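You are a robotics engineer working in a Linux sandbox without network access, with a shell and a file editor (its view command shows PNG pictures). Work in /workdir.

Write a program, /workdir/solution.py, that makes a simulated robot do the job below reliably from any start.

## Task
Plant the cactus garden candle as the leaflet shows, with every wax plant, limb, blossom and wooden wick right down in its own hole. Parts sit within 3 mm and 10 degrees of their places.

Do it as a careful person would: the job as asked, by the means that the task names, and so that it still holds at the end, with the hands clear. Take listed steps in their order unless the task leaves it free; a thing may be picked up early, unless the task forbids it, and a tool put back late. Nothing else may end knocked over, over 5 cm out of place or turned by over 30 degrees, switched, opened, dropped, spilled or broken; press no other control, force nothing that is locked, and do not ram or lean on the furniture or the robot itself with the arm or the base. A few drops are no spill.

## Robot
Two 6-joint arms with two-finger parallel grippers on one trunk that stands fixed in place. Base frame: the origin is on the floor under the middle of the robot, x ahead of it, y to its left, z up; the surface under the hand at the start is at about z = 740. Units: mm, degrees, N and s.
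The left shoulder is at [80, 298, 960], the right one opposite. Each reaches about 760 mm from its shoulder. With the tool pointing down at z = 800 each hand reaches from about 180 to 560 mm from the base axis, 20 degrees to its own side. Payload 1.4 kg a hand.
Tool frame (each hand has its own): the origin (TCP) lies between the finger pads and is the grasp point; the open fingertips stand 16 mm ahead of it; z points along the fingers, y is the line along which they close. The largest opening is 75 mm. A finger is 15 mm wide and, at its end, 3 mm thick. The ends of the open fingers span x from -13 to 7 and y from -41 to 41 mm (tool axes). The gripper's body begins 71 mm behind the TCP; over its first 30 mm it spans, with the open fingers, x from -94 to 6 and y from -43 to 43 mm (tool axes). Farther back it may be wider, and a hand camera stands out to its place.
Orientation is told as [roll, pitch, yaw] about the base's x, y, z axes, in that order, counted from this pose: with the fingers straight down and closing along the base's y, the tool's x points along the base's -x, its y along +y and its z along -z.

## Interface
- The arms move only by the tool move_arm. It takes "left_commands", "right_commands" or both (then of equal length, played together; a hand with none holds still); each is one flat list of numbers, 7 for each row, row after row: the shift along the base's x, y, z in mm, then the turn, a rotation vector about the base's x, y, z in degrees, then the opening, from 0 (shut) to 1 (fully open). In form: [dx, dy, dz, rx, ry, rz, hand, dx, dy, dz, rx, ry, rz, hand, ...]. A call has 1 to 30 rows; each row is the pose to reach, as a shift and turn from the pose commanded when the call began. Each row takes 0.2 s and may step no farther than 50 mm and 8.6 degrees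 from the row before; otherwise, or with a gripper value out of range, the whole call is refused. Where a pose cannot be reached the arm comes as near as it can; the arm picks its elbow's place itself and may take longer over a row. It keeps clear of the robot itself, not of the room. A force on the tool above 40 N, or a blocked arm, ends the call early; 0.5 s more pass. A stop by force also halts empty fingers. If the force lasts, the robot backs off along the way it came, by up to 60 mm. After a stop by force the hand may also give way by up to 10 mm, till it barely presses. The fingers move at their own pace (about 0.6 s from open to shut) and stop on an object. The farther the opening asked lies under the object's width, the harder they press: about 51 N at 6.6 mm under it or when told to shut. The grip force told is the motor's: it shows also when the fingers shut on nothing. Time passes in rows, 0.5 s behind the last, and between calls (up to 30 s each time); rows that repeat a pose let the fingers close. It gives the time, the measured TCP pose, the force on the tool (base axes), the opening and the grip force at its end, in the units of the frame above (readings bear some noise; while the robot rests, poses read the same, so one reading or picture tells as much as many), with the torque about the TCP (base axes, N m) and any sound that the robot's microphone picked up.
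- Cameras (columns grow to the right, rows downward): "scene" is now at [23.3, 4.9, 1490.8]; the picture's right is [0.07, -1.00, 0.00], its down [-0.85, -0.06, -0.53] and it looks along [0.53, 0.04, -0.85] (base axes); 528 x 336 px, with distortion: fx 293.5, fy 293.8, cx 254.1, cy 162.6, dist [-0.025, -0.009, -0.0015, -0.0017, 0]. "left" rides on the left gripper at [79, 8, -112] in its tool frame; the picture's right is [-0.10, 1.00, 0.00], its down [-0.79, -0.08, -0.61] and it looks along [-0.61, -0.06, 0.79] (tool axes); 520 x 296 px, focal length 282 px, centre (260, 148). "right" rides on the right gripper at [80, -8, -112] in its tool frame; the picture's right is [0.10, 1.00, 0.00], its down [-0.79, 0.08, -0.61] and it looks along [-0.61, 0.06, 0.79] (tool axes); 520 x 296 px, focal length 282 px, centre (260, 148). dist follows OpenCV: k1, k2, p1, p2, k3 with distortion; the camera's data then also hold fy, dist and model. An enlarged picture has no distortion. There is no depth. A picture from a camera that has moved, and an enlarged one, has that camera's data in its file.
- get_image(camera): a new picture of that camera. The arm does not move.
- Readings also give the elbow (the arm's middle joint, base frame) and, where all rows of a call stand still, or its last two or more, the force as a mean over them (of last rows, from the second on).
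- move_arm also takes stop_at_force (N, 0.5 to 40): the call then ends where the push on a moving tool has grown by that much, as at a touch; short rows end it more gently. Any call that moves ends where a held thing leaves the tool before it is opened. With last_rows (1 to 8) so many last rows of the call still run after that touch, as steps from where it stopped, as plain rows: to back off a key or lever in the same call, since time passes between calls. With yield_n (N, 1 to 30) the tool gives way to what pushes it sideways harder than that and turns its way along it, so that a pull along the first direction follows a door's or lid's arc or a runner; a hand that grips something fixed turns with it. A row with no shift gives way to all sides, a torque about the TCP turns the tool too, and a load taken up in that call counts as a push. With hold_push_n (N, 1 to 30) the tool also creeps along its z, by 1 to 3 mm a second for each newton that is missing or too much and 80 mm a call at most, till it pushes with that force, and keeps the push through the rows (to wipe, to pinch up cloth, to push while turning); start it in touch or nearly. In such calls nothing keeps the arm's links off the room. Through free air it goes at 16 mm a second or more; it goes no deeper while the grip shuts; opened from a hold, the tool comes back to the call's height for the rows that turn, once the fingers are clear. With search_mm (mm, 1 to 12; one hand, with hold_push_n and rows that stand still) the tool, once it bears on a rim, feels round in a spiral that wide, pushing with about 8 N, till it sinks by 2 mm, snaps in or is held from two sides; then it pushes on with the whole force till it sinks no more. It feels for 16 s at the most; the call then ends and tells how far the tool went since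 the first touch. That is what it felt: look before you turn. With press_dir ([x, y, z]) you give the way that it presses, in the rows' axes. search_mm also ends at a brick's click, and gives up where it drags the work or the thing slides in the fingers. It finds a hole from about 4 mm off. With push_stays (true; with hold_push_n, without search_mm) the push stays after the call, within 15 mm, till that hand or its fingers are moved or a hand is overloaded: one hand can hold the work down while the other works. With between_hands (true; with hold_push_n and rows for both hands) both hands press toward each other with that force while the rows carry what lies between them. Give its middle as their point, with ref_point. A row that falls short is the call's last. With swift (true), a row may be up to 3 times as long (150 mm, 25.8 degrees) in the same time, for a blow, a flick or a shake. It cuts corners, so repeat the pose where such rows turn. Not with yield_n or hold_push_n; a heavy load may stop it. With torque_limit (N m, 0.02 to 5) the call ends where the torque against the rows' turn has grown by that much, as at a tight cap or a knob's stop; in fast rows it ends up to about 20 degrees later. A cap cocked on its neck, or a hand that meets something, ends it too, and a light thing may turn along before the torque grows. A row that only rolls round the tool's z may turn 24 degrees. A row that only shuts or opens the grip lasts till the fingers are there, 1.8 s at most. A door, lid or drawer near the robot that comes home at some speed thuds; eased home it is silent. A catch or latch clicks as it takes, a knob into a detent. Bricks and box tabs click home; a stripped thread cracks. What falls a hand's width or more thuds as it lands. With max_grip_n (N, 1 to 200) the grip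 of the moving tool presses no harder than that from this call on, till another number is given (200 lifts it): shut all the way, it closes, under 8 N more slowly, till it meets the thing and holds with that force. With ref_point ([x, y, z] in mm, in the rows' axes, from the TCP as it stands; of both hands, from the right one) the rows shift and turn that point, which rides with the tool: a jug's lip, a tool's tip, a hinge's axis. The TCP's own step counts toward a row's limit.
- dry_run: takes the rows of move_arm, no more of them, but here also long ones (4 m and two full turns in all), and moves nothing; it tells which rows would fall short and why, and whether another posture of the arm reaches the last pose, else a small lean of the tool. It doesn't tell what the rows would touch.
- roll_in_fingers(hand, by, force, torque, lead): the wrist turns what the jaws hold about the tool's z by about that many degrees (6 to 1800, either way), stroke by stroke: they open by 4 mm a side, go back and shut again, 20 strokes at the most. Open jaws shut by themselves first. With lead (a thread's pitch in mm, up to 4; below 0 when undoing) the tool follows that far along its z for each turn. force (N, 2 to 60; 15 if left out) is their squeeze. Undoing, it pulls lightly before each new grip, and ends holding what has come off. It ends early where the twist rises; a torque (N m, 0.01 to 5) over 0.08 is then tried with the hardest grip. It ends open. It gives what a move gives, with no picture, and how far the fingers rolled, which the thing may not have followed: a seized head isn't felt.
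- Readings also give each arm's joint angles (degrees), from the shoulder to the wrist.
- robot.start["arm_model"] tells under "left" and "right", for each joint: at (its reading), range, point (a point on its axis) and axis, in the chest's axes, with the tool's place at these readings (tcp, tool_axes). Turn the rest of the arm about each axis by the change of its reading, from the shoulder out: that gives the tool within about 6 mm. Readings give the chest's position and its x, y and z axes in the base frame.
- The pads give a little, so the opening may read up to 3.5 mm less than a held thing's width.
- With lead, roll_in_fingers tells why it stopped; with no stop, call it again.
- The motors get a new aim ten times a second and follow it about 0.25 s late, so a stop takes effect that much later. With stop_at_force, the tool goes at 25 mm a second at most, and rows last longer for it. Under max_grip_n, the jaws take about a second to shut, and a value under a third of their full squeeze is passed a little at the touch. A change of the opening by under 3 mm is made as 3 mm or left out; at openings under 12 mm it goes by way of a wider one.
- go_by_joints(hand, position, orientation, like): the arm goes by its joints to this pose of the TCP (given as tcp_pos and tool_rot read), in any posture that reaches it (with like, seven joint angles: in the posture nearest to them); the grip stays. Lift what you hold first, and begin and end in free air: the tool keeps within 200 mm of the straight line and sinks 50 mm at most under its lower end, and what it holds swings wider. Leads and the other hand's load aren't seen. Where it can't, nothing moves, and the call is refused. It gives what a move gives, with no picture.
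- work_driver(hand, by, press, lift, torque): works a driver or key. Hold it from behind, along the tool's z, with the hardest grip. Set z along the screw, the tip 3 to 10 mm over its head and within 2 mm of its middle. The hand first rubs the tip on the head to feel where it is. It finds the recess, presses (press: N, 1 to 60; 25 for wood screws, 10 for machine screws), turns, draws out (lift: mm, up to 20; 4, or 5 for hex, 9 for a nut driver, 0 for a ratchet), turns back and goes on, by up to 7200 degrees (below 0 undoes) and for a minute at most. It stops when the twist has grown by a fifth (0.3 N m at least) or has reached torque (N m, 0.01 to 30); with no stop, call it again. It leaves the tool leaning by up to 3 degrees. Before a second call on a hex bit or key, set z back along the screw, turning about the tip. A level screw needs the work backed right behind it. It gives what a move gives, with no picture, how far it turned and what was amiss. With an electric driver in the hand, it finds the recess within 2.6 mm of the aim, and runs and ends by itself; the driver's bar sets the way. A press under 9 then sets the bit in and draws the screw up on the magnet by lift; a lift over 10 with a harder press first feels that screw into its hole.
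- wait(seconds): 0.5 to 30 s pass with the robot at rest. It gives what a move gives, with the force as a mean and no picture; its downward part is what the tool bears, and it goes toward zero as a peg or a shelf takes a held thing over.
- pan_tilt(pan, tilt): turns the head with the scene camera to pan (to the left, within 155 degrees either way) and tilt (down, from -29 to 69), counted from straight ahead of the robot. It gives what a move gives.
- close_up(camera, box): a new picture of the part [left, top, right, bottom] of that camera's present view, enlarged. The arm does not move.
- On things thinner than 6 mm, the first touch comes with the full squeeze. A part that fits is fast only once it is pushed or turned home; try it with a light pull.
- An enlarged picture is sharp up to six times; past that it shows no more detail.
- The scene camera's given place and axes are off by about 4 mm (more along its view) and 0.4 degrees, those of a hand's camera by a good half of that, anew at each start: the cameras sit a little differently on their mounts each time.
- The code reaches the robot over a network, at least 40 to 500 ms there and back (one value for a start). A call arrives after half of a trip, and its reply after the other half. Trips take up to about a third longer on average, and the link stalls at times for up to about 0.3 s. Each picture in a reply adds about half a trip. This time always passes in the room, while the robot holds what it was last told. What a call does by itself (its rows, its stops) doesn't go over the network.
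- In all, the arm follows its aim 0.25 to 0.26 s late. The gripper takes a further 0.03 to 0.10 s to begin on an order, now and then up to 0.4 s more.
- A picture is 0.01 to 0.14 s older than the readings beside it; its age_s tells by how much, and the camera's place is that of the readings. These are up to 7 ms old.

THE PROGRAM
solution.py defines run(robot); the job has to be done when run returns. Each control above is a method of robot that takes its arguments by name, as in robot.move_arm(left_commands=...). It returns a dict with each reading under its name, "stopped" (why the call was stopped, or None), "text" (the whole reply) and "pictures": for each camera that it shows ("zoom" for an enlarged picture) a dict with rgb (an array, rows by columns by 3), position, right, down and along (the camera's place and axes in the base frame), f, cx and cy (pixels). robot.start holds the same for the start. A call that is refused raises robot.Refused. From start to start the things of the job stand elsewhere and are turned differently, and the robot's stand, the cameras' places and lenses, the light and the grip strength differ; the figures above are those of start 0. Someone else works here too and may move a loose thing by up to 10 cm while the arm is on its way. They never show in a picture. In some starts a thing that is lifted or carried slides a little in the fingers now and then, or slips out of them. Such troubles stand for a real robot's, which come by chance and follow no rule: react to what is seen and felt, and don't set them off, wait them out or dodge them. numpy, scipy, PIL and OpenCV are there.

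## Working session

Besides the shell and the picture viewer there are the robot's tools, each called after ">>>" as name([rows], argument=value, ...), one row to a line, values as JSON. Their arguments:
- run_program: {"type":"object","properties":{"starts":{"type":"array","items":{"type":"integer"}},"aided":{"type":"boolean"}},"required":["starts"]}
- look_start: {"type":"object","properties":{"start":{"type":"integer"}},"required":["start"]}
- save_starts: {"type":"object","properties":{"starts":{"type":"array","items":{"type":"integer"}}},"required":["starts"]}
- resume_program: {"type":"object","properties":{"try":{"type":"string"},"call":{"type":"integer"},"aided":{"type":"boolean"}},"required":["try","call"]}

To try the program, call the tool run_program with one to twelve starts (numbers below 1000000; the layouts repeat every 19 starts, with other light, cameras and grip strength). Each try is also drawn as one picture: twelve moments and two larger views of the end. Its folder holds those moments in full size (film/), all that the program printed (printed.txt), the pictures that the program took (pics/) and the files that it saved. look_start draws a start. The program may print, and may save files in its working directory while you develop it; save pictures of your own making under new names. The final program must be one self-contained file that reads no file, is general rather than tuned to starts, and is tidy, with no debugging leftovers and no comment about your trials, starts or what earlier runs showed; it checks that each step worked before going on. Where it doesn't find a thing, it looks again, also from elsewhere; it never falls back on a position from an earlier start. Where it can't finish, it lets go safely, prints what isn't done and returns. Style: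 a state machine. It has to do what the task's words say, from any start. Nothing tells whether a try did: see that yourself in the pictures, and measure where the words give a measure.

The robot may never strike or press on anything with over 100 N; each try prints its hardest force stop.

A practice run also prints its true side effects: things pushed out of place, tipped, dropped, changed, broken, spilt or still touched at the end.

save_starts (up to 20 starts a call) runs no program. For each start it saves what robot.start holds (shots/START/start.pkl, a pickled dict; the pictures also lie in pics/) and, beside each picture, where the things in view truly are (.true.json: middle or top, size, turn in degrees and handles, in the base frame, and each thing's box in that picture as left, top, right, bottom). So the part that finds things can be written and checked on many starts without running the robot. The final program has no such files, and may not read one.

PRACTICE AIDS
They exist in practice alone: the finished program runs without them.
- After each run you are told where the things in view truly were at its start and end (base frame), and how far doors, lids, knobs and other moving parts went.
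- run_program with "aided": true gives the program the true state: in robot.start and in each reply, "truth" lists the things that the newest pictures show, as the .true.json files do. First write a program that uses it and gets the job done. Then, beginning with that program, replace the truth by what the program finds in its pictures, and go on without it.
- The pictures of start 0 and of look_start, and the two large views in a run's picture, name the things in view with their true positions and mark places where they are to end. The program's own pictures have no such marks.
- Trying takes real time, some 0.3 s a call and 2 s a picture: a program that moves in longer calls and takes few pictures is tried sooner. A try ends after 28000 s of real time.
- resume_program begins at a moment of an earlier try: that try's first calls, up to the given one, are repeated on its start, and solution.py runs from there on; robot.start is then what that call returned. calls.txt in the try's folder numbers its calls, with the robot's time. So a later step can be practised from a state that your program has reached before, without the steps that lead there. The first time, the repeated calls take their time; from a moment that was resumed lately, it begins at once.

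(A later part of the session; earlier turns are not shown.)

```bash
cd /workdir && cat src/25_shapes.py src/26_gripper.py src/28_terrain.py
```

```text
# --------------------------------------------------------------- the parts
# A part's frame has its origin on the top of its peg and z along its axis.
class Solid:
    """A convex body. Each corner may tell how far the true outline strays from it."""

    def __init__(self, points):
        points = np.asarray(points, float)
        hull = ConvexHull(points[:, :3])
        self.corners = points[hull.vertices, :3]
        self.stray = points[hull.vertices, 3] if points.shape[1] > 3 else np.zeros(len(hull.vertices))
        self.faces = points[hull.simplices, :3]
        self.planes = np.unique(hull.equations.round(4), axis=0)


def ring(z, rx, stray=0.2, ry=None, x=0.0):
    a = np.arange(20) * np.pi / 10
    return np.c_[x + rx * np.cos(a), (ry or rx) * np.sin(a), np.full(20, z), np.full(20, stray)]


def turned(*profile, x=0.0):
    """A round body from rows of height, radius and, if it is ragged, stray."""
    return Solid(np.vstack([ring(*row, x=x) for row in profile]))


def block(xs, ys, zs, stray=0.15):
    return Solid([(x, y, z, stray) for x in xs for y in ys for z in zs])


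def round_peg(stray=0.12):
    return turned((1, 3, stray), (-8, 3, stray), (-9, 2, stray))


def flat_peg(width, thickness):
    return Solid([(sx * (width / 2 - cut), sy * (thickness / 2 - cut), z, 0.15)
                  for sx in (-1, 1) for sy in (-1, 1) for z, cut in ((1, 0), (-8, 0), (-9, 1))])


def branch(x, z):
    across = np.vstack([ring(end, 7.3, 0.4) for end in (0, x)])[:, [2, 1, 0, 3]] + [0, 0, z - 17, 0]
    return [Solid(across), turned((z - 23, 6, 0.6), (z - 18, 8.5, 0.4), (z, 8.5, 0.3), x=x)]


def rosette(*head, stray=0.2):
    return [round_peg(stray), turned((0, 10.5, stray), (1.5, 13, stray), (3.5, 13, stray)),
            turned(*[(z, radius, 1) for z, radius in head])]


LEAVES = (4.5, 13.7), (7.5, 15.6), (12, 13.3), (17.5, 4.5)
SOLIDS = {
    "large barrel": [round_peg(), turned(*[(z, radius, 0.5) for z, radius in (
        (0, 17), (4, 21.7), (10, 24.4), (17, 24.7), (23, 23.6), (28, 21.3), (33, 16.3), (38, 5.5))])],
    "small barrel": [round_peg(), turned(*[(z, radius, 0.5) for z, radius in (
        (0, 12.8), (3, 16.4), (8, 18.3), (14, 18.6), (21, 16.2), (25, 11.5), (28, 5.5))])],
    "trunk": [flat_peg(12, 5), turned((0, 12.7, 0.4), (76, 12.7, 0.4), (82, 10.8, 0.4), (87, 6.5, 0.4)),
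              *branch(-32, 41), *branch(32, 53)],
    "large pad": [flat_peg(12, 5), Solid(np.vstack(
        [ring(z, rx, 0.6, ry) for z, rx, ry in ((0, 10, 5), (8, 16.5, 6.3), (18, 21.5, 7), (33, 24, 7))]
        + [ring(z, 6.8, 0.3, x=x) for z in (43, 52.6) for x in (-16, 16)]))],
    "small pad": [flat_peg(8, 4), Solid(np.vstack(
        [ring(z, rx, 0.3, ry, x) for z, rx, ry, x in ((0, 6, 3.6, 0), (7, 9.4, 4.6, 2), (16, 12.2, 5.2, 5.1),
                                                     (26, 10.6, 4.8, 7.8), (32.4, 4.4, 2.8, 9.8))]))],
    "wick": [block((-6, 6), (-1, 1), (-11, 23), 0.4)],
    "arm": [round_peg(), turned((0, 8.4, 0.3), (21, 8.5, 0.3), (27, 7.1, 0.3), (31, 3.8, 0.3))],
    "blossom": [round_peg(), turned((0, 7), (1.3, 9.3), (2.5, 9.3)),
                turned((3, 11, 0.8), (6, 10.5, 0.8), (11, 5.7, 0.8), (13, 2, 0.8))],
    "leafy rosette": rosette(*LEAVES),
    "pale rosette": rosette(*LEAVES, stray=3),
    "plump rosette": rosette((3, 14), (6, 15.4), (12, 11.4), (18, 4)),
    "rose": rosette((5, 13), (10, 15.4), (15, 11.9), (18, 5)),
}
# The radii of the smooth undersides of parts that are rough above.
SOLES = {"large barrel": 14, "small barrel": 10, "blossom": 8} | {kind: 11.5 for kind in SOLIDS if "rose" in kind}
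# The heights and radii of balls that come close to the ribbed parts.
BALLS = {"large barrel": (15.5, 23.5), "small barrel": (11.5, 17.7)}
MIDDLES = {kind: np.array([0, 0, max(solid.corners[:, 2].max() for solid in solids) / 2 - 3]) for kind, solids in SOLIDS.items()}
PEG_MIDDLE = np.array([0, 0, -5.0])
# In how many turns about its axis a part looks the same; a round one counts 36.
SYMMETRY = {kind: 36 for kind in SOLIDS} | {"trunk": 1, "small pad": 1, "large pad": 2, "wick": 2}
SPINS = {count: frame(axis_turn(2, np.arange(count) * 360 / count)) for count in (1, 2, 36)}
SIZES = {kind: np.linalg.norm(np.ptp(np.vstack([solid.corners for solid in solids]), axis=0)) for kind, solids in SOLIDS.items()}
PEGS = {kind: ROUND for kind in SOLIDS} | {"trunk": WIDE_SLOT, "large pad": WIDE_SLOT, "small pad": SHORT_SLOT, "wick": THIN_SLOT}
# The poses in which a part can sit in the trough or in a stand.
SEATS = {kind: np.array([frame(axis_turn(2, yaw + turn), at) for at, size, yaw in HOLES if size == PEGS[kind]
                         for turn in ((0, 180) if SYMMETRY[kind] == 1 else (0,))]) for kind in SOLIDS}


def attitudes(spins):
    """Turns of a part in steps of about 30 degrees, with so many degrees of spin about its axis."""
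    return [axis_turn(2, heading) @ axis_turn(1, tilt) @ axis_turn(2, spin)
            for tilt, headings in ((0, 1), (30, 8), (50, 12), (90, 16), (135, 10), (180, 1))
            for heading in np.arange(headings) * 360 / headings for spin in range(0, spins, 30)]


ATTITUDES = {1: attitudes(360), 2: attitudes(180), 36: attitudes(1)}


def unlike(kind, A, B):
    """Degrees between two turns of a part, as far as they can be told apart."""
    traces = np.einsum("ij,nji->n", A.T @ B, SPINS[SYMMETRY[kind]][:, :3, :3])
    cos = A[:, 2] @ B[:, 2] if SYMMETRY[kind] > 2 else (traces.max() - 1) / 2
    return np.degrees(np.arccos(np.clip(cos, -1, 1)))


def same_place(kind, A, B, distance, degrees):
    return np.linalg.norm(A[:3, 3] - B[:3, 3]) < distance and unlike(kind, A[:3, :3], B[:3, :3]) < degrees


# ------------------------------------------------------ the robot's outline
# A body is a list of solids with their frames.
def loft(*sections):
    """A solid through rectangles, each given as z, its two x and its two y."""
    return Solid([(x, y, z, 0.15) for z, xs, ys in sections for x in xs for y in ys])


def finger(side):
    """The pieces of one finger in the tool's frame, with the gripper shut."""
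    rows = [(16, (-4, 5.5), (0, 2)), (14, (-6.5, 6.7), (0, 2.4)), (-10, (-28, 6.7), (0.6, 6.8)),
            (-35, (-52, 6.7), (2.5, 15)), (-58, (-92, 6.7), (4, 26)), (-71, (-92, 6.7), (4, 26))]
    rows = [(z, xs, side * np.array(ys)) for z, xs, ys in rows]
    return [loft(*rows[:3]), loft(*rows[2:4]), loft(*rows[3:])]


def housing(side):
    """The gripper's case, its motor, and the camera on its stalk."""
    camera = frame(axis_turn(1, -37.6) @ axis_turn(2, 6 * side), [79.5, 8 * side, -112])
    stalk = (8 * side - 6, 8 * side + 6)
    return [block((-94, 6), (-43, 43), (-101, -71)), loft((-100, (-80, -8), (-36, 36)), (-205, (-80, -8), (-36, 36))),
            Solid(apply(camera, block((-12, 12), (-12, 12), (-23, 1)).corners)), block((-10, 85), stalk, (-130, -105))]


FINGERS = {side: finger(side) for side in (1, -1)}
HOUSING = {hand: housing(side) for hand, side in SIDE.items()}
LINKS = [block((-45, 45), (-42, 42), (-50, 305)),
         loft((-38, (-45, 275), (-35, 35)), (35, (-55, 275), (-35, 35)), (80, (-30, 70), (-40, 40))),
         block((-30, 108), (-34, 34), (-34, 86))]
SHOULDER = block((-58, 58), (-58, 58), (-80, 45))


def gripper(hand, tool, opening):
    return ([(solid, tool @ frame(p=[0, side * opening / 2, 0])) for side in FINGERS for solid in FINGERS[side]]
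            + [(solid, tool) for solid in HOUSING[hand]])


# ------------------------------------------------------ heights and spacing
GRID_CORNER, GRID_SHAPE = np.array([-330, -660]), (660, 1320)
WALLS = 628.0
MARGINS = 1.5 ** np.arange(10)
TIERS = 4
FIXTURES = ([block((-222.5, 102.5), (-405, 405), (TABLE, BOARD))]
            + [block((x - 13, x + 13), (y - 13, y + 13), (BOARD, STAND_TOP)) for x, y, _ in STANDS]
            + [block((-57.5, 57.5), (-135, 135), (BOARD, WAX))]
            + [block((s * 53, s * 57.5), (-135, 135), (BOARD, RIM)) for s in (1, -1)]
            + [block((-57.5, 57.5), (s * 130.5, s * 135), (BOARD, RIM)) for s in (1, -1)])


def cells(X):
    i, j = (np.clip((X[..., k] - GRID_CORNER[k]).astype(np.int32), 0, GRID_SHAPE[k] - 1) for k in (0, 1))
    return i * GRID_SHAPE[1] + j


def raise_ground(heights, body):
    """A copy of a map of millimetres over the table, with the top of a body added."""
    heights = heights.copy()
    for solid, pose in body:
        corners = apply(pose, solid.corners)[:, :2] - GRID_CORNER
        low, high = (np.clip(v, 0, GRID_SHAPE).astype(int) for v in (corners.min(0) - 1, corners.max(0) + 2))
        window = np.s_[low[0]:high[0], low[1]:high[1]]
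        planes = solid.planes @ inverse(pose)
        upward = planes[:, 2] >= 0
        xy = np.moveaxis(np.mgrid[window], 0, -1) + GRID_CORNER + 0.5
        z = (0.2 - xy @ planes[:, :2].T - planes[:, 3]) / (planes[:, 2] + np.where(upward, 1e-4, -1e-4))
        top, bottom = z[..., upward].min(-1), z[..., ~upward].max(-1)
        heights[window] = np.maximum(heights[window], np.clip(np.where(top >= bottom, top - TABLE, 0), 0, 255).round())
    return heights


GROUND = raise_ground(np.zeros(GRID_SHAPE, np.uint8), [(solid, np.eye(4)) for solid in FIXTURES])


def ground_at(X, heights=GROUND):
    return TABLE + heights.ravel()[cells(X)]


def gaps(X, solid, pose):
    """About how far the points lie outside a solid."""
    planes = (solid.planes @ inverse(pose)).astype(np.float32)
    return (planes[:, :3] @ X.reshape(-1, 3).T.astype(np.float32) + planes[:, 3:]).max(0).reshape(X.shape[:-1])


def hidden(X, eye, heights=GROUND, body=()):
    """Which points the ground or a body hides from an eye."""
    ray = np.asarray(eye) - X
    way = X[..., None, :] + unit(ray)[..., None, :] * np.arange(2, 110, 3.0)[:, None]
    found = (way[..., 2] < ground_at(way, heights) - 0.5).any(-1)
    for solid, pose in body:
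        planes = solid.planes @ inverse(pose)
        slope = ray @ planes[:, :3].T + 1e-9
        share = -(X @ planes[:, :3].T + planes[:, 3]) / slope
        found |= np.where(slope < 0, share, 0).max(-1).clip(0) < np.where(slope > 0, share, 1).min(-1).clip(None, 1)
    return found


class Cloud:
    """Points on the skin of some solids, each with the number of the margin that it needs at the least."""

    def __init__(self, solids, spacing, margin):
        shares = np.array([(a, b, 12 - a - b) for a in range(13) for b in range(13 - a)]) / 12
        X = np.vstack([solid.corners for solid in solids] + [(shares @ solid.faces).reshape(-1, 3) for solid in solids])
        tree, covered, kept = cKDTree(X), np.zeros(len(X), bool), []
        for k, radius in enumerate(spacing(X) + np.zeros(len(X))):
            if not covered[k]:
                kept.append(k)
                covered[tree.query_ball_point(X[k], radius)] = True
        self.points = X[kept]
        self.needs = np.rint(np.log(margin(self.points) + np.zeros(len(kept))) / np.log(MARGINS[1])).astype(int).clip(0, 6)


def from_tips(X):
    return np.hypot(np.maximum(np.abs(X[:, 0]) - 6, 0), 16 - X[:, 2])


def gripper_cloud(solids):
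    return Cloud(solids, lambda X: 2.9 + 0.15 * from_tips(X), lambda X: 0.8 + 0.04 * from_tips(X))


FINGER_CLOUDS = {side: gripper_cloud(solids) for side, solids in FINGERS.items()}
HOUSING_CLOUDS = {hand: gripper_cloud(solids) for hand, solids in HOUSING.items()}
LINK_CLOUDS = [Cloud([solid], lambda X: 45, lambda X: 8) for solid in LINKS]
PART_CLOUDS = {kind: Cloud(solids, lambda X: 5, lambda X: 1.5) for kind, solids in SOLIDS.items()}


def gripper_points(hand, opening):
    """Points of the gripper in the tool's frame for one or more openings, and the margins that they need."""
    clouds = FINGER_CLOUDS | {0: HOUSING_CLOUDS[hand]}
    points = [cloud.points + np.multiply.outer(opening, [[0, side / 2, 0]]) for side, cloud in clouds.items()]
    return np.concatenate(points, axis=-2), np.concatenate([cloud.needs for cloud in clouds.values()])


def room_from(X, needs, body):
    """For each set of points, how many tiers of margin it keeps from a body: 0 is too near."""
    least, margins = np.full(len(X), np.inf), np.broadcast_to(MARGINS[needs], X.shape[:2])
    middle = X[:, ::8].mean(1)
    reach = np.linalg.norm(X[:1] - middle[:1, None], axis=-1).max(initial=0) + 60
    for solid, pose in body:
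        near = (least >= 1) & (gaps(middle, solid, pose) < reach)
        if near.any():
            least[near] = np.minimum(least[near], (gaps(X[near], solid, pose) / margins[near]).min(1))
    return np.searchsorted(MARGINS[:TIERS], least, side="right")


def room_from_gripper(X, needs, hand, openings):
    """Tiers of margin for sets of points in a tool's frame, each with its own opening of that gripper."""
    folded = X.copy()
    folded[..., 1] = np.abs(X[..., 1]) - openings[:, None] / 2
    return np.minimum(room_from(folded, needs, [(solid, np.eye(4)) for solid in FINGERS[1]]),
                      room_from(X, needs, [(solid, np.eye(4)) for solid in HOUSING[hand]]))


class Terrain:
    """What a hand has to keep clear of: a map of heights, the walls, and one more body."""

    def __init__(self, heights, body):
        self.heights, self.body, self.levels = heights, body, []
        grown, done = heights, 0
        for margin in MARGINS:
            more = int(round(margin)) - done
            offsets = np.arange(-more, more + 1)
            grown, done = cv2.dilate(grown, (np.hypot(offsets, offsets[:, None]) < more + 0.5).astype(np.uint8)), done + more
            self.levels.append(grown.ravel())
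        self.levels = np.concatenate(self.levels)

    def room(self, X, needs):
        """For each set of points, how many tiers of margin it keeps: 0 is too near."""
        needs = np.broadcast_to(needs, X.shape[:2])
        tiers, index = np.zeros(len(X), int), cells(X) + needs.astype(np.int32) * self.heights.size
        alive = np.flatnonzero((np.abs(X[..., 1]) < WALLS).all(1))
        for tier in range(TIERS):
            floor = self.levels[index[alive] + tier * self.heights.size] + (TABLE + MARGINS[needs[alive] + tier])
            alive = alive[(X[alive, :, 2] >= floor).all(1)]
            tiers[alive] += 1
        clear = tiers > 0
        tiers[clear] = np.minimum(tiers[clear], room_from(X[clear], needs[clear], self.body))
        return tiers
```

```bash
cd /workdir && cat src/30_view.py
```

```text
# ----------------------------------------------------------------- pictures
# Each colour runs from its chroma in plain light to that in light thrown back by wood and wax.
COLOURS = {"blue": (-0.35 + 0.32j, -0.17 + 0.1j), "purple": (0.38 + 0.62j, 0.6 + 0.45j),
           "pink": (0.72 + 0.4j, 0.95 + 0.3j), "red": (1.0 + 0.03j, 1.4 - 0.1j), "brown": (0.55 - 0.46j, 0.75 - 0.62j),
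           "orange": (0.62 - 1.0j, 0.95 - 1.3j), "yellow": (0.16 - 1.1j, 0.4 - 1.7j),
           "lime": (-0.13 - 0.82j, 0.03 - 1.15j), "green": (-0.72 - 0.58j, -0.3 - 0.75j),
           "teal": (-0.72 - 0.05j, -0.45 - 0.25j), "plain": (0j, 0.33 - 0.47j)}
BOARD_CHROMA = 0.08 - 0.11j


def off_colour(chroma, colour):
    a, b = COLOURS[colour]
    along = (chroma - a) / (b - a)
    return abs(b - a) * np.abs(along - np.clip(along.real, 0, 1))


def alike(a, b):
    """Whether two colours may be taken for each other."""
    return a == b or {a, b} in ({"green", "lime"}, {"green", "teal"}, {"lime", "yellow"}, {"pink", "red"},
                                {"pink", "purple"}, {"orange", "brown"}, {"teal", "blue"})


def colour_cast(views):
    """The cast of a camera, from how it shows the board."""
    X = np.array([(x, y, BOARD) for x in range(-200, -70, 10) for y in range(-390, 400, 10)])
    chroma = np.concatenate([view.chroma[tuple(view.project(X[view.shows(X, 2)]).astype(int).T[::-1])] + view.cast
                             for view in views]) - BOARD_CHROMA
    chroma = chroma[np.abs(chroma) < 0.16]
    return complex(np.median(chroma.real), np.median(chroma.imag)) if len(chroma) > 50 else 0j


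def given_pose(picture):
    u, _, vt = np.linalg.svd(np.array([picture["right"], picture["down"], picture["along"]]).T)
    return frame(u @ vt, picture["position"])


class View:
    """A picture with the place of its camera."""

    def __init__(self, picture, pose, cast=0j):
        self.rgb, self.f, self.cast = np.asarray(picture["rgb"]), picture["f"], cast
        self.centre = np.array([picture["cx"], picture["cy"]], float)
        self.size = np.array(self.rgb.shape[1::-1])
        self.given, self.pose, self.slack = given_pose(picture), pose, 1.0
        self.hand, self.robot = None, []

    @cached_property
    def chroma(self):
        """Colour apart from brightness: red over green as the real part, blue over green as the imaginary one."""
        logs = np.log(cv2.GaussianBlur(self.rgb.astype(np.float32), (0, 0), 0.8) + 4)
        return (logs[..., 0] - logs[..., 1] + 1j * (logs[..., 2] - logs[..., 1]) - self.cast).astype(np.complex64)

    @cached_property
    def nearest(self):
        """How far each pixel's chroma lies from the nearest colour of a part."""
        return np.min([off_colour(self.chroma, colour) for colour in COLOURS if colour != "plain"], axis=0)

    @cached_property
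    def plain(self):
        return off_colour(self.chroma, "plain")

    @property
    def eye(self):
        return self.pose[:3, 3]

    def project(self, X, pose=None):
        Y = apply(inverse(self.pose if pose is None else pose), X)
        return self.centre + self.f * Y[..., :2] / np.maximum(Y[..., 2:], 1)

    def rays(self, uv):
        d = (np.asarray(uv, float) - self.centre) / self.f
        return unit(np.concatenate([d, np.ones_like(d[..., :1])], -1)) @ self.pose[:3, :3].T

    def ground(self, uv, z):
        d = self.rays(uv)
        return self.eye + d * (z - self.eye[2]) / d[..., 2:]

    def scale(self, X):
        """Pixels to the millimetre at these places."""
        return self.f / np.maximum((X - self.eye) @ self.pose[:3, 2], 1)

    def mend(self, miss, slack):
        """Takes in that things appear some millimetres from where they were expected in the picture."""
        way = -self.pose[:3, :2] @ miss
        self.pose, self.slack = shifted(self.pose, way), max(slack, 0.3)
        if self.hand and self.hand.wide and apart(self.hand.wide.given, self.given)[0] < 1:
            self.hand.mend(way, self.slack)
        self.robot = [(solid, shifted(pose, way)) for solid, pose in self.robot]

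    def shows(self, X, border=0):
        uv = self.project(X)
        return ((uv > border) & (uv < self.size - border)).all(-1) & (self.scale(X) < self.f / 30)


def dark_spots(rgb, size):
    """Column, row and area of the dark spots up to that size on even ground."""
    grey = cv2.GaussianBlur(rgb[..., :2].mean(2).astype(np.float32), (0, 0), 0.6)
    ground = cv2.morphologyEx(grey, cv2.MORPH_CLOSE, np.ones((size, size)))
    dark = 1 - grey / (ground + 1)
    labels, _ = ndimage.label((dark > 0.22) & (ground > 50))
    spots = []
    for label, (rows, cols) in enumerate(ndimage.find_objects(labels), 1):
        window = np.s_[max(rows.start - 3, 0):rows.stop + 3, max(cols.start - 3, 0):cols.stop + 3]
        spot = (labels[window] == label).astype(np.uint8)
        extent = (rows.stop - rows.start, cols.stop - cols.start)
        if spot.shape != (extent[0] + 6, extent[1] + 6) or max(extent) > 2.5 * size or spot.sum() < 4:
            continue
        near = cv2.dilate(spot, np.ones((3, 3))) > 0
        ring = grey[window][(cv2.dilate(spot, np.ones((5, 5))) > 0) & ~near]
        peak = dark[window][near].max()
        if peak > 0.3 and ring.min() > 0.72 * np.median(ring):
            weight = np.clip(dark[window] / peak - 0.3, 0, 0.4) * near / 0.4
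            row, col = ndimage.center_of_mass(weight)
            spots.append((cols.start - 2.5 + col, rows.start - 2.5 + row, weight.sum()))
    return np.array(spots).reshape(-1, 3)


def dark_mouths(view, holes, sizes):
    """Middles and areas in pixels of the dark parts of chamfered holes, and the sine of the view's slope."""
    sight = unit(holes - view.eye)
    sine = np.maximum(-sight[:, 2], 0.05)
    away = unit(sight * [1, 1, 0])
    hidden = CHAMFER * np.maximum(np.sqrt(1 - sine ** 2) / sine - 1, 0)
    share = np.maximum(1 - hidden * (np.abs(away[:, :2]) / sizes).max(1), 0.01)
    area = sizes.prod(1) * np.where(sizes[:, 0] == sizes[:, 1], np.pi / 4, 1) * share * sine
    slant = sight @ view.pose[:3, 2]
    return holes + away * hidden[:, None] / 2 - [0, 0, CHAMFER], area * view.scale(holes) ** 2 / np.maximum(slant, 0.3), sine


def find_trough(points):
    """The board's frame from dark spots that were laid out at the height of the wax."""
    spots, holes = points @ [1, 1j, 0], MARKS[:len(TROUGH_HOLES)] @ [1, 1j, 0]
    tree, best = cKDTree(points[:, :2]), (0, None)
    for a, b in ((5, 10), (0, 2), (6, 9)):
        factors = (spots[:, None] - spots) / (holes[a] - holes[b])
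        for i, j in np.argwhere(np.abs(np.abs(factors) - 1) < 0.05):
            laid = (np.append(holes, 0) - holes[a]) * factors[i, j] + spots[i]
            misses = tree.query(np.c_[laid.real, laid.imag][:-1])[0]
            score = np.maximum(1 - (misses / 4) ** 2, 0).sum()
            if score > best[0]:
                best = score, frame(axis_turn(2, np.angle(factors[i, j], deg=True)), [laid[-1].real, laid[-1].imag, 0])
    return best[1] if best[0] > 7 else None


class Calibration:
    """Learns a camera's errors from the holes of the trough and the stands.

    model(reading, x) gives the camera's frames for rows x of errors. These have
    a lasting part of about `spread`, and a part of about `play` that differs
    from picture to picture.
    """

    def __init__(self, model, spread, play):
        self.model, self.spread, self.play = model, np.array(spread, float), np.array(play, float)
        self.prior = np.zeros(len(spread))
        self.errors, self.doubt = self.prior.copy(), np.diag(self.spread ** 2)
        self.sightings = []

    def linearise(self, reading, view, X):
        steps = np.vstack([np.zeros(len(self.errors)), 0.01 * np.eye(len(self.errors))])
        uv = view.project(X, self.model(reading, self.errors + steps))
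        return uv[0], np.moveaxis(uv[1:] - uv[0], 0, -1) / 0.01

    def match(self, reading, view, free):
        """Pairs the free holes with dark spots, by the largest set of pairs that agree."""
        X, areas, sine = dark_mouths(view, MARKS, MARK_SIZES)
        seen = free & view.shows(X, -25) & (sine > 0.22) & (areas > 3)
        if not seen.any():
            return X[:0], X[:0, :2]
        X, areas = X[seen], areas[seen]
        spots = dark_spots(view.rgb, int(np.clip(9 * view.scale(X).max(), 11, 61)) | 1)
        uv, J = self.linearise(reading, view, X)
        fits = (spots[:, 2] > 0.5 * areas[:, None]) & (spots[:, 2] < 1.5 * areas[:, None] + 12)
        noise = (0.4 + 0.5 * np.sqrt(self.doubt[0, 0])) ** 2 * np.eye(2)

        def misfits(x, doubt):
            S = np.linalg.inv(J @ doubt @ J.transpose(0, 2, 1) + noise)
            miss = spots[:, :2] - (uv + J @ x)[:, None]
            return miss, S, np.where(fits, np.einsum("nmi,nij,nmj->nm", miss, S, miss), np.inf)

        def grow(i, j):
            x, doubt, pairs, cost = 0 * self.errors, self.doubt + np.diag(self.play ** 2), {}, 0
            while True:
                miss, S, misfit = misfits(x, doubt)
                if pairs:
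                    misfit[list(pairs)] = misfit[:, list(pairs.values())] = np.inf
                    i, j = np.unravel_index(misfit.argmin(), misfit.shape)
                if misfit[i, j] > 14:
                    return len(pairs) - cost / 20, pairs
                gain = doubt @ J[i].T @ S[i]
                x, doubt, cost = x + gain @ miss[i, j], doubt - gain @ J[i] @ doubt, cost + misfit[i, j]
                pairs[i] = j

        first = misfits(0 * self.errors, self.doubt + np.diag(self.play ** 2))[2]
        seeds = sorted(map(tuple, np.argwhere(first < 14)), key=lambda pair: first[pair])
        best, tried = (0, {}), set()
        for seed in seeds[:40]:
            if seed not in tried:
                grown = grow(*seed)
                tried |= set(grown[1].items())
                best = max(best, grown, key=lambda found: found[0])
        return X[list(best[1])], spots[list(best[1].values()), :2]

    def weigh(self, reading, view, X, seen):
        """Slopes and misses of one picture, and the weights that allow for its play."""
        uv, J = self.linearise(reading, view, X)
        J, miss = J.reshape(-1, len(self.errors)), (seen - uv).ravel()
        noise = np.repeat(0.15 ** 2 + (0.08 * view.scale(X)) ** 2, 2)
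        play = J * self.play ** 2 @ J.T
        left = noise * np.linalg.solve(play + J @ self.doubt @ J.T + np.diag(noise), miss)
        return J, miss, np.linalg.inv(play + np.diag(noise + left ** 2))

    def learn(self, reading, view, free):
        """Takes in a picture; gives the errors at that picture and the number of holes found."""
        X, seen = self.match(reading, view, free)
        if len(X) < (2 if len(self.sightings) > 4 else 7):
            return self.errors, 0
        if len(X) > 3:
            self.sightings = self.sightings[:12] + self.sightings[12:][-24:] + [(reading, view, X, seen)]
            for _ in range(4 if len(self.sightings) < 8 else 1):
                H, g = np.diag(self.spread ** -2.0), (self.prior - self.errors) / self.spread ** 2
                for J, miss, W in [self.weigh(*sighting) for sighting in self.sightings]:
                    H, g = H + J.T @ W @ J, g + J.T @ W @ miss
                self.doubt = np.linalg.inv(H)
                self.errors = self.errors + self.doubt @ g
        J, miss, W = self.weigh(reading, view, X, seen)
        return self.errors + self.play ** 2 * (J.T @ W @ miss), len(X)
```

```bash
cd /workdir && cat src/35_fit.py
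```

```text
# ------------------------------------------------- finding a part's outline
def disc(radius):
    offsets = np.arange(-int(radius), int(radius) + 1)
    return (np.hypot(offsets, offsets[:, None]) <= radius + 0.3).astype(np.uint8)


def morph(mask, operation, radius):
    return cv2.morphologyEx(mask.astype(np.uint8), operation, disc(radius)) > 0


def filled(mask, area):
    """A mask without its holes of up to so many pixels."""
    _, labels, stats, _ = cv2.connectedComponentsWithStats((~mask).astype(np.uint8), connectivity=4)
    return mask | (stats[:, cv2.CC_STAT_AREA] <= area)[labels]


def detail(view, scale):
    """The strength of fine edges."""
    grey = np.log(view.rgb.mean(2).astype(np.float32) + 12)
    sigma = max(0.15 * scale, 0.7)
    fine = np.abs(cv2.GaussianBlur(grey, (0, 0), sigma) - cv2.GaussianBlur(grey, (0, 0), 2.2 * sigma))
    return cv2.GaussianBlur(fine, (0, 0), 1.5 * sigma)


def segment(view, colour, scale, leeway):
    """The pixels of a colour, and those that are of no part's colour. White stands out by its creases alone."""
    if colour == "white":
        fine = detail(view, scale)
        pale = (np.abs(view.chroma - BOARD_CHROMA) < 0.2) & (view.rgb.max(2) > 0.3 * np.percentile(view.rgb, 80))
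        creases = pale & (fine > 2.4 * np.percentile(fine, 30) + 0.003)
        leaves = filled(morph(creases, cv2.MORPH_CLOSE, 0.5 * scale), 25 * scale ** 2)
        inside = morph(morph(leaves, cv2.MORPH_OPEN, 2 * scale + 2.5), cv2.MORPH_ERODE, max(0.55 * scale, 2))
    else:
        off = off_colour(view.chroma, colour)
        inside = filled((off < view.plain) & (off < 0.5) & (off <= view.nearest + leeway), 20 * scale ** 2)
    if colour == "brown":
        inside = morph(morph(inside, cv2.MORPH_OPEN, 1), cv2.MORPH_DILATE, 1 + scale / 6)
    return inside, ~inside & (view.plain < view.nearest + leeway) & (view.rgb.max(2) > 28)


def silhouette(view, body, grow=0.0):
    """The pixels that a body covers if it is grown by some millimetres."""
    mask = np.zeros(view.size[::-1], np.uint8)
    for solid, pose in body:
        X = apply(pose, solid.corners)
        depth = (X - view.eye) @ view.pose[:3, 2]
        if depth.max() > 20:
            ahead, behind = depth > 15, depth <= 15
            share = (depth[ahead, None] - 15) / (depth[ahead, None] - depth[behind])
            cuts = X[ahead, None] + share[..., None] * (X[behind] - X[ahead, None])
            uv = view.project(np.vstack([X[ahead], cuts.reshape(-1, 3)])) - 0.5
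            hull = cv2.convexHull((16 * uv.clip(-20000, 20000)).astype(np.int32))
            cv2.fillConvexPoly(mask, hull, 1, shift=4)
            if grow:
                cv2.polylines(mask, [hull], True, 1, int(min(2 * grow * view.f / max(depth.mean(), 100), 200)) + 1, shift=4)
    return mask > 0


def sample(image, uv):
    return cv2.remap(image, uv[None].astype(np.float32) - 0.5, None, cv2.INTER_LINEAR, borderMode=cv2.BORDER_REPLICATE)[0]


def distance_to(mask):
    return np.minimum(cv2.distanceTransform((~mask).astype(np.uint8), cv2.DIST_L2, 5), 1000)


def slopes_of(image, blur):
    image = cv2.GaussianBlur(image.astype(np.float32), (0, 0), blur)
    return (cv2.Sobel(image, -1, 1, 0) + 1j * cv2.Sobel(image, -1, 0, 1)) / 8


def slide(view, solid, poses, point, covered, dark):
    """Slides the bare outline of a small solid, in each of some poses, over the edges in a picture.

    It gives the pixel of a point of the solid where the outline lies best, or None if that is in doubt.
    """
    scale = view.scale(poses[0][:3, 3])
    blur, pad = max(0.2 * scale, 0.8), int(6 * scale)
    field = scale * slopes_of(np.log(view.rgb + 12.0), blur)
    field, power, grain = (-field.mean(2), 1, 0.06) if dark else ((field ** 2).mean(2), 2, 0.01)
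    field = np.pad(field / (np.abs(field) + grain), pad)
    shifts, scores = np.mgrid[-pad:pad + 1, -pad:pad + 1].reshape(2, -1).T[:, ::-1], []
    pixels = np.concatenate([view.project(apply(pose, point)) + shifts for pose in poses])
    for pose in poses:
        normals = slopes_of(silhouette(view, [(solid, pose)]), blur)
        rim = np.abs(normals) > 0.8 * np.abs(normals).max()
        windows = [field[row:row + 2 * pad + 1, col:col + 2 * pad + 1] * np.exp(-1j * power * np.angle(normals[row, col]))
                   for row, col in np.argwhere(rim & ~covered(pose))]
        score = sum(windows, np.zeros((2 * pad + 1,) * 2)).real.ravel() / max(len(windows), 0.6 * rim.sum(), 1)
        scores.append(score - 0.003 * (shifts ** 2).sum(1) / scale ** 2 - 0.003 * apart(pose, poses[0])[1])
    scores = np.concatenate(scores)
    best = pixels[scores.argmax()]
    rival = scores[np.linalg.norm(pixels - best, axis=1) > 2.5 * scale].max()
    return best if scores.max() > max(rival + 0.08, 0.65 if dark else 0.27) else None


def find_hole(view, size, seat, body):
    """The shift in the picture, in mm, from where a hole beside a body was expected to where it is, or None."""
    X = seat[:3, 3]
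    sine = unit(view.eye - X)[2]
    a, b = np.array(size) / 2 + np.interp(sine, (0.35, 0.6), (CHAMFER, 0.2))
    mouth = turned((-0.3, a), (-0.1, a)) if a == b else block((-b, b), (-a, a), (-0.3, -0.1))
    pixel = slide(view, mouth, [seat], np.zeros(3), lambda _: silhouette(view, body), dark=True) if sine > 0.15 else None
    return None if pixel is None else (pixel - view.project(X)) / view.scale(X)


def find_peg(view, kind, pose):
    """The pixel of the middle of a part's peg, which may have swung about the part's middle, or None."""
    (peg, *rest), middle = SOLIDS[kind], apply(pose, MIDDLES[kind])
    way = unit(view.eye - middle)
    if not rest or abs(way @ pose[:3, 2]) > 0.45 or hidden(apply(pose, [PEG_MIDDLE]), view.eye)[0]:
        return None
    turns = [rotation(np.radians(angle) * way) for angle in ((0, -12, 12, -24, 24) if SIZES[kind] < 70 else (0,))]
    robot = silhouette(view, view.robot, 0.5)
    return slide(view, peg, [frame(R, middle - R @ middle) @ pose for R in turns], PEG_MIDDLE,
                 lambda swung: robot | silhouette(view, [(solid, swung) for solid in rest], 0.5), dark=False)


class Sight:
    """What a picture tells of a part: pixels that are `inside` it, pixels that are `outside`, and neither.

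    Among `cluttered` pixels other things may have the part's colour. `peg` is the pixel of its peg's middle.
    """

    def __init__(self, view, inside, outside, cluttered=False):
        self.view, self.inside, self.outside, self.peg = view, inside, outside, None
        depth = np.where(outside, distance_to(~outside) - 0.5, 0.5 - distance_to(outside))
        smooth = cv2.GaussianBlur(depth, (0, 0), 2)
        self.fields = np.dstack([cv2.GaussianBlur(depth, (0, 0), 0.7), cv2.Sobel(smooth, -1, 1, 0),
                                 cv2.Sobel(smooth, -1, 0, 1), distance_to(inside)])
        self.rim = np.argwhere(inside & ~morph(inside, cv2.MORPH_ERODE, 1) & ~np.asarray(cluttered))[:, ::-1] + 0.5


class Outline:
    """The outline of some solids in a sight, moved by some millimetres in the picture.

    Its comparisons give places on it, the ways in the picture that mend them, their
    misses in millimetres, the misses that are to be expected, and the lengths that they stand for.
    """

    def __init__(self, sight, solids, pose, shift):
        self.sight, self.pose, self.shift, view = sight, pose, shift, sight.view
        ends, strays, self.firsts = [], [], []
        for solid in solids:
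            X = apply(pose, solid.corners)
            order = cv2.convexHull(view.project(X).astype(np.float32), returnPoints=False)[:, 0]
            pairs = np.stack([order, np.roll(order, -1)], 1)
            self.firsts.append(sum(map(len, ends)))
            ends.append(X[pairs])
            strays.append(solid.stray[pairs].mean(1))
        self.ends, self.scale = np.vstack(ends), view.scale(pose[:3, 3])
        self.strays = np.concatenate(strays) + 0.7 / self.scale
        uv = view.project(self.ends) + shift * self.scale
        self.starts, self.steps = uv[:, 0], uv[:, 1] - uv[:, 0] + 1e-9
        self.normals = unit(self.steps[:, ::-1] * [1, -1])

    def beyond(self, pixels):
        """How far pixels lie beyond each edge, and beyond each solid."""
        edges = (pixels @ self.normals.T - (self.normals * self.starts).sum(1)) / self.scale
        return edges, np.maximum.reduceat(edges, self.firsts, axis=1)

    def places(self, edge, share):
        return self.ends[edge, 0] + share[:, None] * (self.ends[edge, 1] - self.ends[edge, 0])

    def against_edges(self):
        """Compares the visible outline with the edge of the outside pixels."""
        view, lengths = self.sight.view, np.linalg.norm(self.steps, axis=1) / self.scale
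        at = np.arange(0.6, lengths.sum(), 1.2)
        edge = np.searchsorted(lengths.cumsum(), at)
        share = 1 - (lengths.cumsum()[edge] - at) / lengths[edge]
        X, pixels = self.places(edge, share), self.starts[edge] + share[:, None] * self.steps[edge]
        depth, *slope, _ = sample(self.sight.fields, pixels).T
        outward = unit(np.stack(slope, 1) + 1e-9)
        bordered = sample(self.sight.fields, pixels - depth[:, None] * outward)[:, 3] < 1.5 + 0.25 * self.scale
        seen = (self.beyond(pixels)[1].min(1) > -0.1) & ((pixels > 1) & (pixels < view.size - 1)).all(1)
        seen[seen] = ~hidden(X[seen], view.eye)
        miss, allowed = depth / self.scale, 0.4 + 1.6 * self.strays[edge]
        self.tally = np.array([seen, seen & bordered & (np.abs(miss) < allowed), seen & (miss > allowed + 0.5)]).sum(1)
        used = seen & ((miss > 0) | (bordered & ((outward * self.normals[edge]).sum(1) > 0.5)))
        return X[used], -outward[used], miss[used], self.strays[edge[used]], 1.2

    def against_rim(self, reach):
        """Compares the outline with those inside pixels near it that it leaves bare."""
        rim, around = self.sight.rim, reach * self.scale
        rim = rim[((rim > self.starts.min(0) - around) & (rim < self.starts.max(0) + around)).all(1)]
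        stride = max(int(self.scale), 1, len(rim) // 400)
        rim = rim[::stride]
        edges, solids = self.beyond(rim)
        left = (solids.min(1) > 0) & (solids.min(1) < reach)
        owner = np.searchsorted(self.firsts, np.arange(len(self.ends)), side="right") - 1
        edge = np.where(owner == solids[left].argmin(1)[:, None], edges[left], -np.inf).argmax(1)
        share = ((rim[left] - self.starts[edge]) * self.steps[edge]).sum(1) / (self.steps[edge] ** 2).sum(1)
        return (self.places(edge, share.clip(0, 1)), self.normals[edge], solids[left].min(1), self.strays[edge],
                stride / self.scale)

    def against_peg(self):
        """Compares the middle of the peg with where it was found."""
        X = apply(self.pose, PEG_MIDDLE)
        miss = (self.sight.peg - self.sight.view.project(X)) / self.scale - self.shift
        self.tally += [15, 15 * (np.linalg.norm(miss) < 1.5), 0]
        return np.array([X, X]), np.eye(2), miss, np.full(2, 0.6), 16.0


class Fit:
    """The pose of some solids that suits the sights best, within `reach` millimetres of a guess.

    The guess holds within `spread`: millimetres along, and degrees about, the axes of the frame `about`.
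    `agree` and `clash` are the shares of the outline that lie on a seen edge and on plain background.
    """

    def __init__(self, solids, sights, guess, about, spread, reach):
        slack = np.concatenate([spread] + [[sight.view.slack] * 2 for sight in sights])
        x, local = np.zeros(len(slack)), inverse(about) @ guess
        for blur in reach * np.array([1, 1, 0.7, 0.7, 0.5, 0.5, 0.3, 0.3, 0.2, 0.1, 0.1, 0.05, 0, 0, 0, 0]):
            pivot, tally, spill = about @ twist(x[:6]), np.zeros(3), 0
            H, g = np.diag(slack ** -2.0), -x / slack ** 2
            for k, sight in enumerate(sights):
                view, own = sight.view, slice(6 + 2 * k, 8 + 2 * k)
                outline = Outline(sight, solids, pivot @ local, x[own])
                edges, rim = outline.against_edges(), outline.against_rim(5 + 1.5 * blur)
                terms = [(edges, edges[2] > 0), (rim, False)] + ([] if sight.peg is None else [(outline.against_peg(), True)])
                tally, spill = tally + outline.tally, spill + rim[4] * (rim[2] > 1 + 2 * rim[3]).sum()
                for (X, way, miss, stray, length), firm in terms:
                    slant = (way * (view.project(X) - view.centre)).sum(1) / view.f
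                    push = np.column_stack([way, -slant]) @ view.pose[:3, :3].T
                    J = np.zeros((len(X), len(x)))
                    J[:, :3], J[:, own] = push @ about[:3, :3], way
                    J[:, 3:6] = np.radians(np.cross(X - pivot[:3, 3], push)) @ about[:3, :3]
                    trust = 1 / (1 + (miss / (3 * stray + 0.5 * blur)) ** 2)
                    weight = length / 4 / (stray + 0.1 * blur) ** 2 * np.where(firm, trust, 0.65 * trust ** 2)
                    H, g = H + J.T @ (J * weight[:, None]), g + J.T @ (miss * weight)
            x = x + np.linalg.solve(H + np.diag(0.02 * H.diagonal() + 0.03), g)
        self.pose, self.shifts = about @ twist(x[:6]) @ local, x[6:].reshape(-1, 2)
        self.slacks = np.sqrt(np.linalg.inv(H).diagonal()[6:]).reshape(-1, 2).max(1)
        self.agree, self.clash, self.spill = np.append(tally[1:], spill / 1.2) / (tally[0] + 10)
        self.merit = self.agree - 2.5 * self.clash - 0.5 * min(self.spill, 0.4)


def rib_axis(sights, centre, radius):
    """The line through the centre of a ball on which its ribs meet, or None."""
    normals, weights = [], []
    for sight in sights:
        view, scale = sight.view, sight.view.scale(centre)
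        grey = np.log(cv2.GaussianBlur(view.rgb[..., 1].astype(np.float32), (0, 0), max(0.2 * scale, 0.8)) + 12)
        doubled = (cv2.Sobel(grey, -1, 1, 0) + 1j * cv2.Sobel(grey, -1, 0, 1)) ** 2
        rows, cols = (index[::int(scale ** 2) + 1] for index in np.nonzero(morph(sight.inside, cv2.MORPH_ERODE, 1.5 * scale)))
        across = np.sqrt(ndimage.gaussian_filter(doubled, 0.6 * scale)[rows, cols]) * scale + 1e-9
        pixels = np.c_[cols, rows] + 0.5
        rays = view.rays(pixels)
        planes = np.cross(rays, view.rays(pixels + unit(np.c_[-across.imag, across.real])))
        near = view.eye + rays * (rays @ (centre - view.eye))[:, None] - centre
        depth = radius ** 2 - (near ** 2).sum(1)
        hit = depth > 0.2 * radius ** 2
        outward = (near[hit] - rays[hit] * np.sqrt(depth[hit, None])) / radius
        normals.append(unit(planes[hit] - outward * (planes[hit] * outward).sum(1, keepdims=True)))
        weights.append(np.minimum(np.abs(across[hit]), 0.6) ** 2)
    normals, weights, axis = np.vstack(normals), np.concatenate(weights), np.zeros(3)
    for width in (1, 0.7, 0.5, 0.4, 0.3, 0.25, 0.2, 0.2):
        trust = weights / (1 + (normals @ axis / width) ** 2) ** 2
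        axis = np.linalg.eigh(normals.T @ (normals * trust[:, None]))[1][:, 0]
    return axis if len(normals) > 10 * radius and trust.sum() > 0.4 * weights.sum() else None


def smooth_sole(kind, sights, pose):
    """Above 0 if the sights are smooth where the part would show its underside, below 0 if they are rough there."""
    votes = []
    for sight in sights:
        view = sight.view
        sole = silhouette(view, [(turned((0, SOLES[kind]), (0.1, SOLES[kind])), pose)])
        whole = silhouette(view, [(solid, pose) for solid in SOLIDS[kind]]) & sight.inside
        bare = sole & whole & ~silhouette(view, [(SOLIDS[kind][0], pose)], 1.5)
        facing = unit(pose[:3, 3] - view.eye) @ pose[:3, 2]
        if facing > 0.2 and bare.sum() > 50 and (whole & ~sole).sum() > 50:
            fine = detail(view, 2.5 * view.scale(pose[:3, 3]))
            ratio = np.percentile(fine[bare], 80) / (np.percentile(fine[whole & ~sole], 80) + 1e-6)
            votes.append(facing * np.clip(1.6 - 3 * ratio, -1, 1))
    return np.mean(votes or 0)


def upended(pose, centre, axis):
    """The pose turned about a point by the least that lays the part's axis along `axis`."""
    R = Rotation.align_vectors([axis], [pose[:3, 2]])[0].as_matrix()
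    return frame(R, centre - R @ centre) @ pose


def fit_part(kind, sights, guess, shift, turn, reach, about=None):
    """The fit of a part that is known within `shift` millimetres and `turn` degrees, about its middle or another frame."""
    def fit(pose, turn, reach):
        spread = np.r_[np.zeros(3) + shift, np.zeros(3) + turn]
        return Fit(SOLIDS[kind], sights, pose, frame(p=apply(pose, MIDDLES[kind])) if about is None else about, spread, reach)

    best = fit(guess, turn, reach)
    if kind in BALLS and about is None:
        centre = apply(best.pose, BALLS[kind][0] * UP)
        axis = rib_axis(sights, centre, BALLS[kind][1])
        if axis is not None and np.min(turn) > 7:
            best = fit(upended(best.pose, centre, axis * np.sign(axis @ guess[:3, 2])), 1.0, 2)
        elif axis is not None:
            best.merit -= np.clip(np.linalg.norm(np.cross(axis, best.pose[:3, 2])) - 0.15, 0, 0.25)
    if kind in SOLES and about is None:
        best.merit += 0.4 * smooth_sole(kind, sights, best.pose)
    return best


def rest_height(kind, pose):
    """How far a part has to rise so that it rests on the ground, there or a little to one side."""
    X = apply(pose, PART_CLOUDS[kind].points) + 3 * CROSS[:, None] * [1, 1, 0]
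    return min(np.percentile(ground_at(X) - X[..., 2], 99, axis=1), key=abs)


def guesses(kind, sight, blob, count):
    """Poses, unlike each other, in which a part covers much of a blob in the sight and little else."""
    view, (rows, cols) = sight.view, np.nonzero(blob)
    spot = view.ground([cols.mean(), rows.mean()], BOARD + 15)
    shrink = min(0.6 / view.scale(spot), 1.0)
    slopes = (view.project(spot + np.eye(3)) - view.project(spot)) * shrink
    corners = [solid.corners - MIDDLES[kind] for solid in SOLIDS[kind]]
    half = int(np.linalg.norm(np.vstack(corners), axis=1).max() * np.linalg.norm(slopes, 2)) + 2
    corner = np.array([cols.min(), rows.min()]) * shrink - 1.4 * half
    size = (np.array([np.ptp(cols), np.ptp(rows)]) * shrink + 2.8 * half + 2).astype(int)
    worth = cv2.GaussianBlur((blob & sight.inside) - np.float32(1.3) * sight.outside, (0, 0), 0.4 / shrink)
    worth = cv2.warpAffine(worth.astype(np.float32), np.c_[shrink * np.eye(2), 0.5 * shrink - 0.5 - corner], tuple(size))
    found = []
    for R in ATTITUDES[SYMMETRY[kind]]:
        shape = np.zeros((2 * half + 1, 2 * half + 1), np.uint8)
        for X in corners:
            cv2.fillConvexPoly(shape, cv2.convexHull((16 * (0.96 * X @ R.T @ slopes + half)).astype(np.int32)), 1, shift=4)
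        _, score, _, at = cv2.minMaxLoc(cv2.matchTemplate(worth, shape.astype(np.float32), cv2.TM_CCORR))
        found.append((score * (1.04 if R[2, 2] > 0.99 else 1), (np.add(at, half + 0.5) + corner) / shrink, R))
    poses = []
    for _, uv, R in sorted(found, key=lambda entry: -entry[0]):
        if all(unlike(kind, R, pose[:3, :3]) > 40 for pose in poses):
            heights = np.arange(TABLE, RIM + 60, 2.0)
            tries = frame(R, view.ground(uv, heights[:, None]) - R @ MIDDLES[kind])
            poses.append(next((pose for pose in tries if rest_height(kind, pose) < 2), tries[-1]))
        if len(poses) == count:
            break
    return poses


def search_part(kind, sights, starts):
    """The best fit of a part that lies near the starting poses, or sits in a stand there."""
    def lying(pose, turn, bonus=0.0):
        fit = fit_part(kind, sights, pose, 10, turn, 8)
        rise = rest_height(kind, fit.pose)
        if rise > 4 or bonus and rise > -6:
            fit = fit_part(kind, sights, shifted(fit.pose, rise * UP), np.array([8, 8, 0.1]), turn, 3 + abs(rise) / 2)
        fit.merit += bonus - 0.02 * min(abs(rest_height(kind, fit.pose)), 8)
        return fit

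    fits, round_part = [lying(pose, 20) for pose in starts], SYMMETRY[kind] > 2
    best = max(fits, key=lambda fit: fit.merit).pose
    for axis in range(1 if round_part else 3):
        fits.append(lying(best @ frame(p=MIDDLES[kind]) @ frame(axis_turn(axis, 180)) @ frame(p=-MIDDLES[kind]), 20))
    fits.append(lying(max(fits, key=lambda fit: fit.merit).pose, 8, 0.02))
    if round_part:
        fits.append(lying(upended(best, apply(best, MIDDLES[kind]), UP), 0.3, 0.08))
    middles = apply(np.array(starts + [best]), MIDDLES[kind])
    for seat in SEATS[kind][cdist(SEATS[kind][:, :2, 3], middles[:, :2]).min(1) < 30]:
        fits.append(fit_part(kind, sights, seat, 0.3, 1.0, 3))
        fits[-1].merit += 0.08
    return max(fits, key=lambda fit: fit.merit)


# ---------------------------------------------------------------- the leaflet
LEAFLET = [block((-210, 210), (0, 299), (-6, 1))]
INK = [(-196, 181, -87, 167), (-186, 217, -77, 202), (-59, 54, 50, 40), (75, 37, 196, 37), (75, 91, 196, 91),
       (75, 37, 75, 91), (196, 37, 196, 91), (-195, 285, 30, 285), (72, 129, 196, 129), (-60, 250, -60, 264),
       (75, 250, 75, 264), (0, 205, 0, 228), (0, 75, 0, 100)]
PAPER = [(-55, 22, 195, 22), (-190, 232, -80, 228), (60, 285, 200, 285), (75, 106, 196, 106), (-190, 150, -80, 150),
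         (67, 20, 67, 110), (-55, 120, 55, 120)]


def find_leaflet(view):
    """The frame of the leaflet, which leans behind the trough, from the larger marks of its print."""
    def poses(rows):
        R = axis_turn(2, rows[..., 2]) @ axis_turn(1, 30) @ np.array([[0, 0, -1], [-1, 0, 0], [0, 1, 0]])
        return frame(R, rows * [1, 1, 0] + [0, 0, TABLE])

    ink, paper = (np.vstack([np.linspace((a, b, 0), (c, d, 0), 7) for a, b, c, d in lines]) for lines in (INK, PAPER))
    grey = view.rgb.min(2).astype(np.float32)
    dark = 1 - grey / (cv2.morphologyEx(grey, cv2.MORPH_CLOSE, np.ones((25, 25))) + 1)
    best, chance = np.array([160.0, 0, 0]), np.random.default_rng(0)
    for spread, blur in ((180, 3.5), (40, 2.5), (12, 1.5), (4, 1)):
        rows = best + chance.uniform(-1, 1, (3000, 3)) * spread * [0.5, 1, 0.12]
        image = cv2.GaussianBlur(dark, (0, 0), blur)
        shades = [cv2.remap(image, view.project(apply(poses(rows), X)).astype(np.float32) - 0.5, None, cv2.INTER_LINEAR)
                  for X in (ink, paper)]
        scores = np.sqrt(shades[0].clip(0)).mean(1) - np.sqrt(shades[1].clip(0)).mean(1)
        best = rows[scores.argmax()]
    return poses(best) if scores.max() > 0.25 else None
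```

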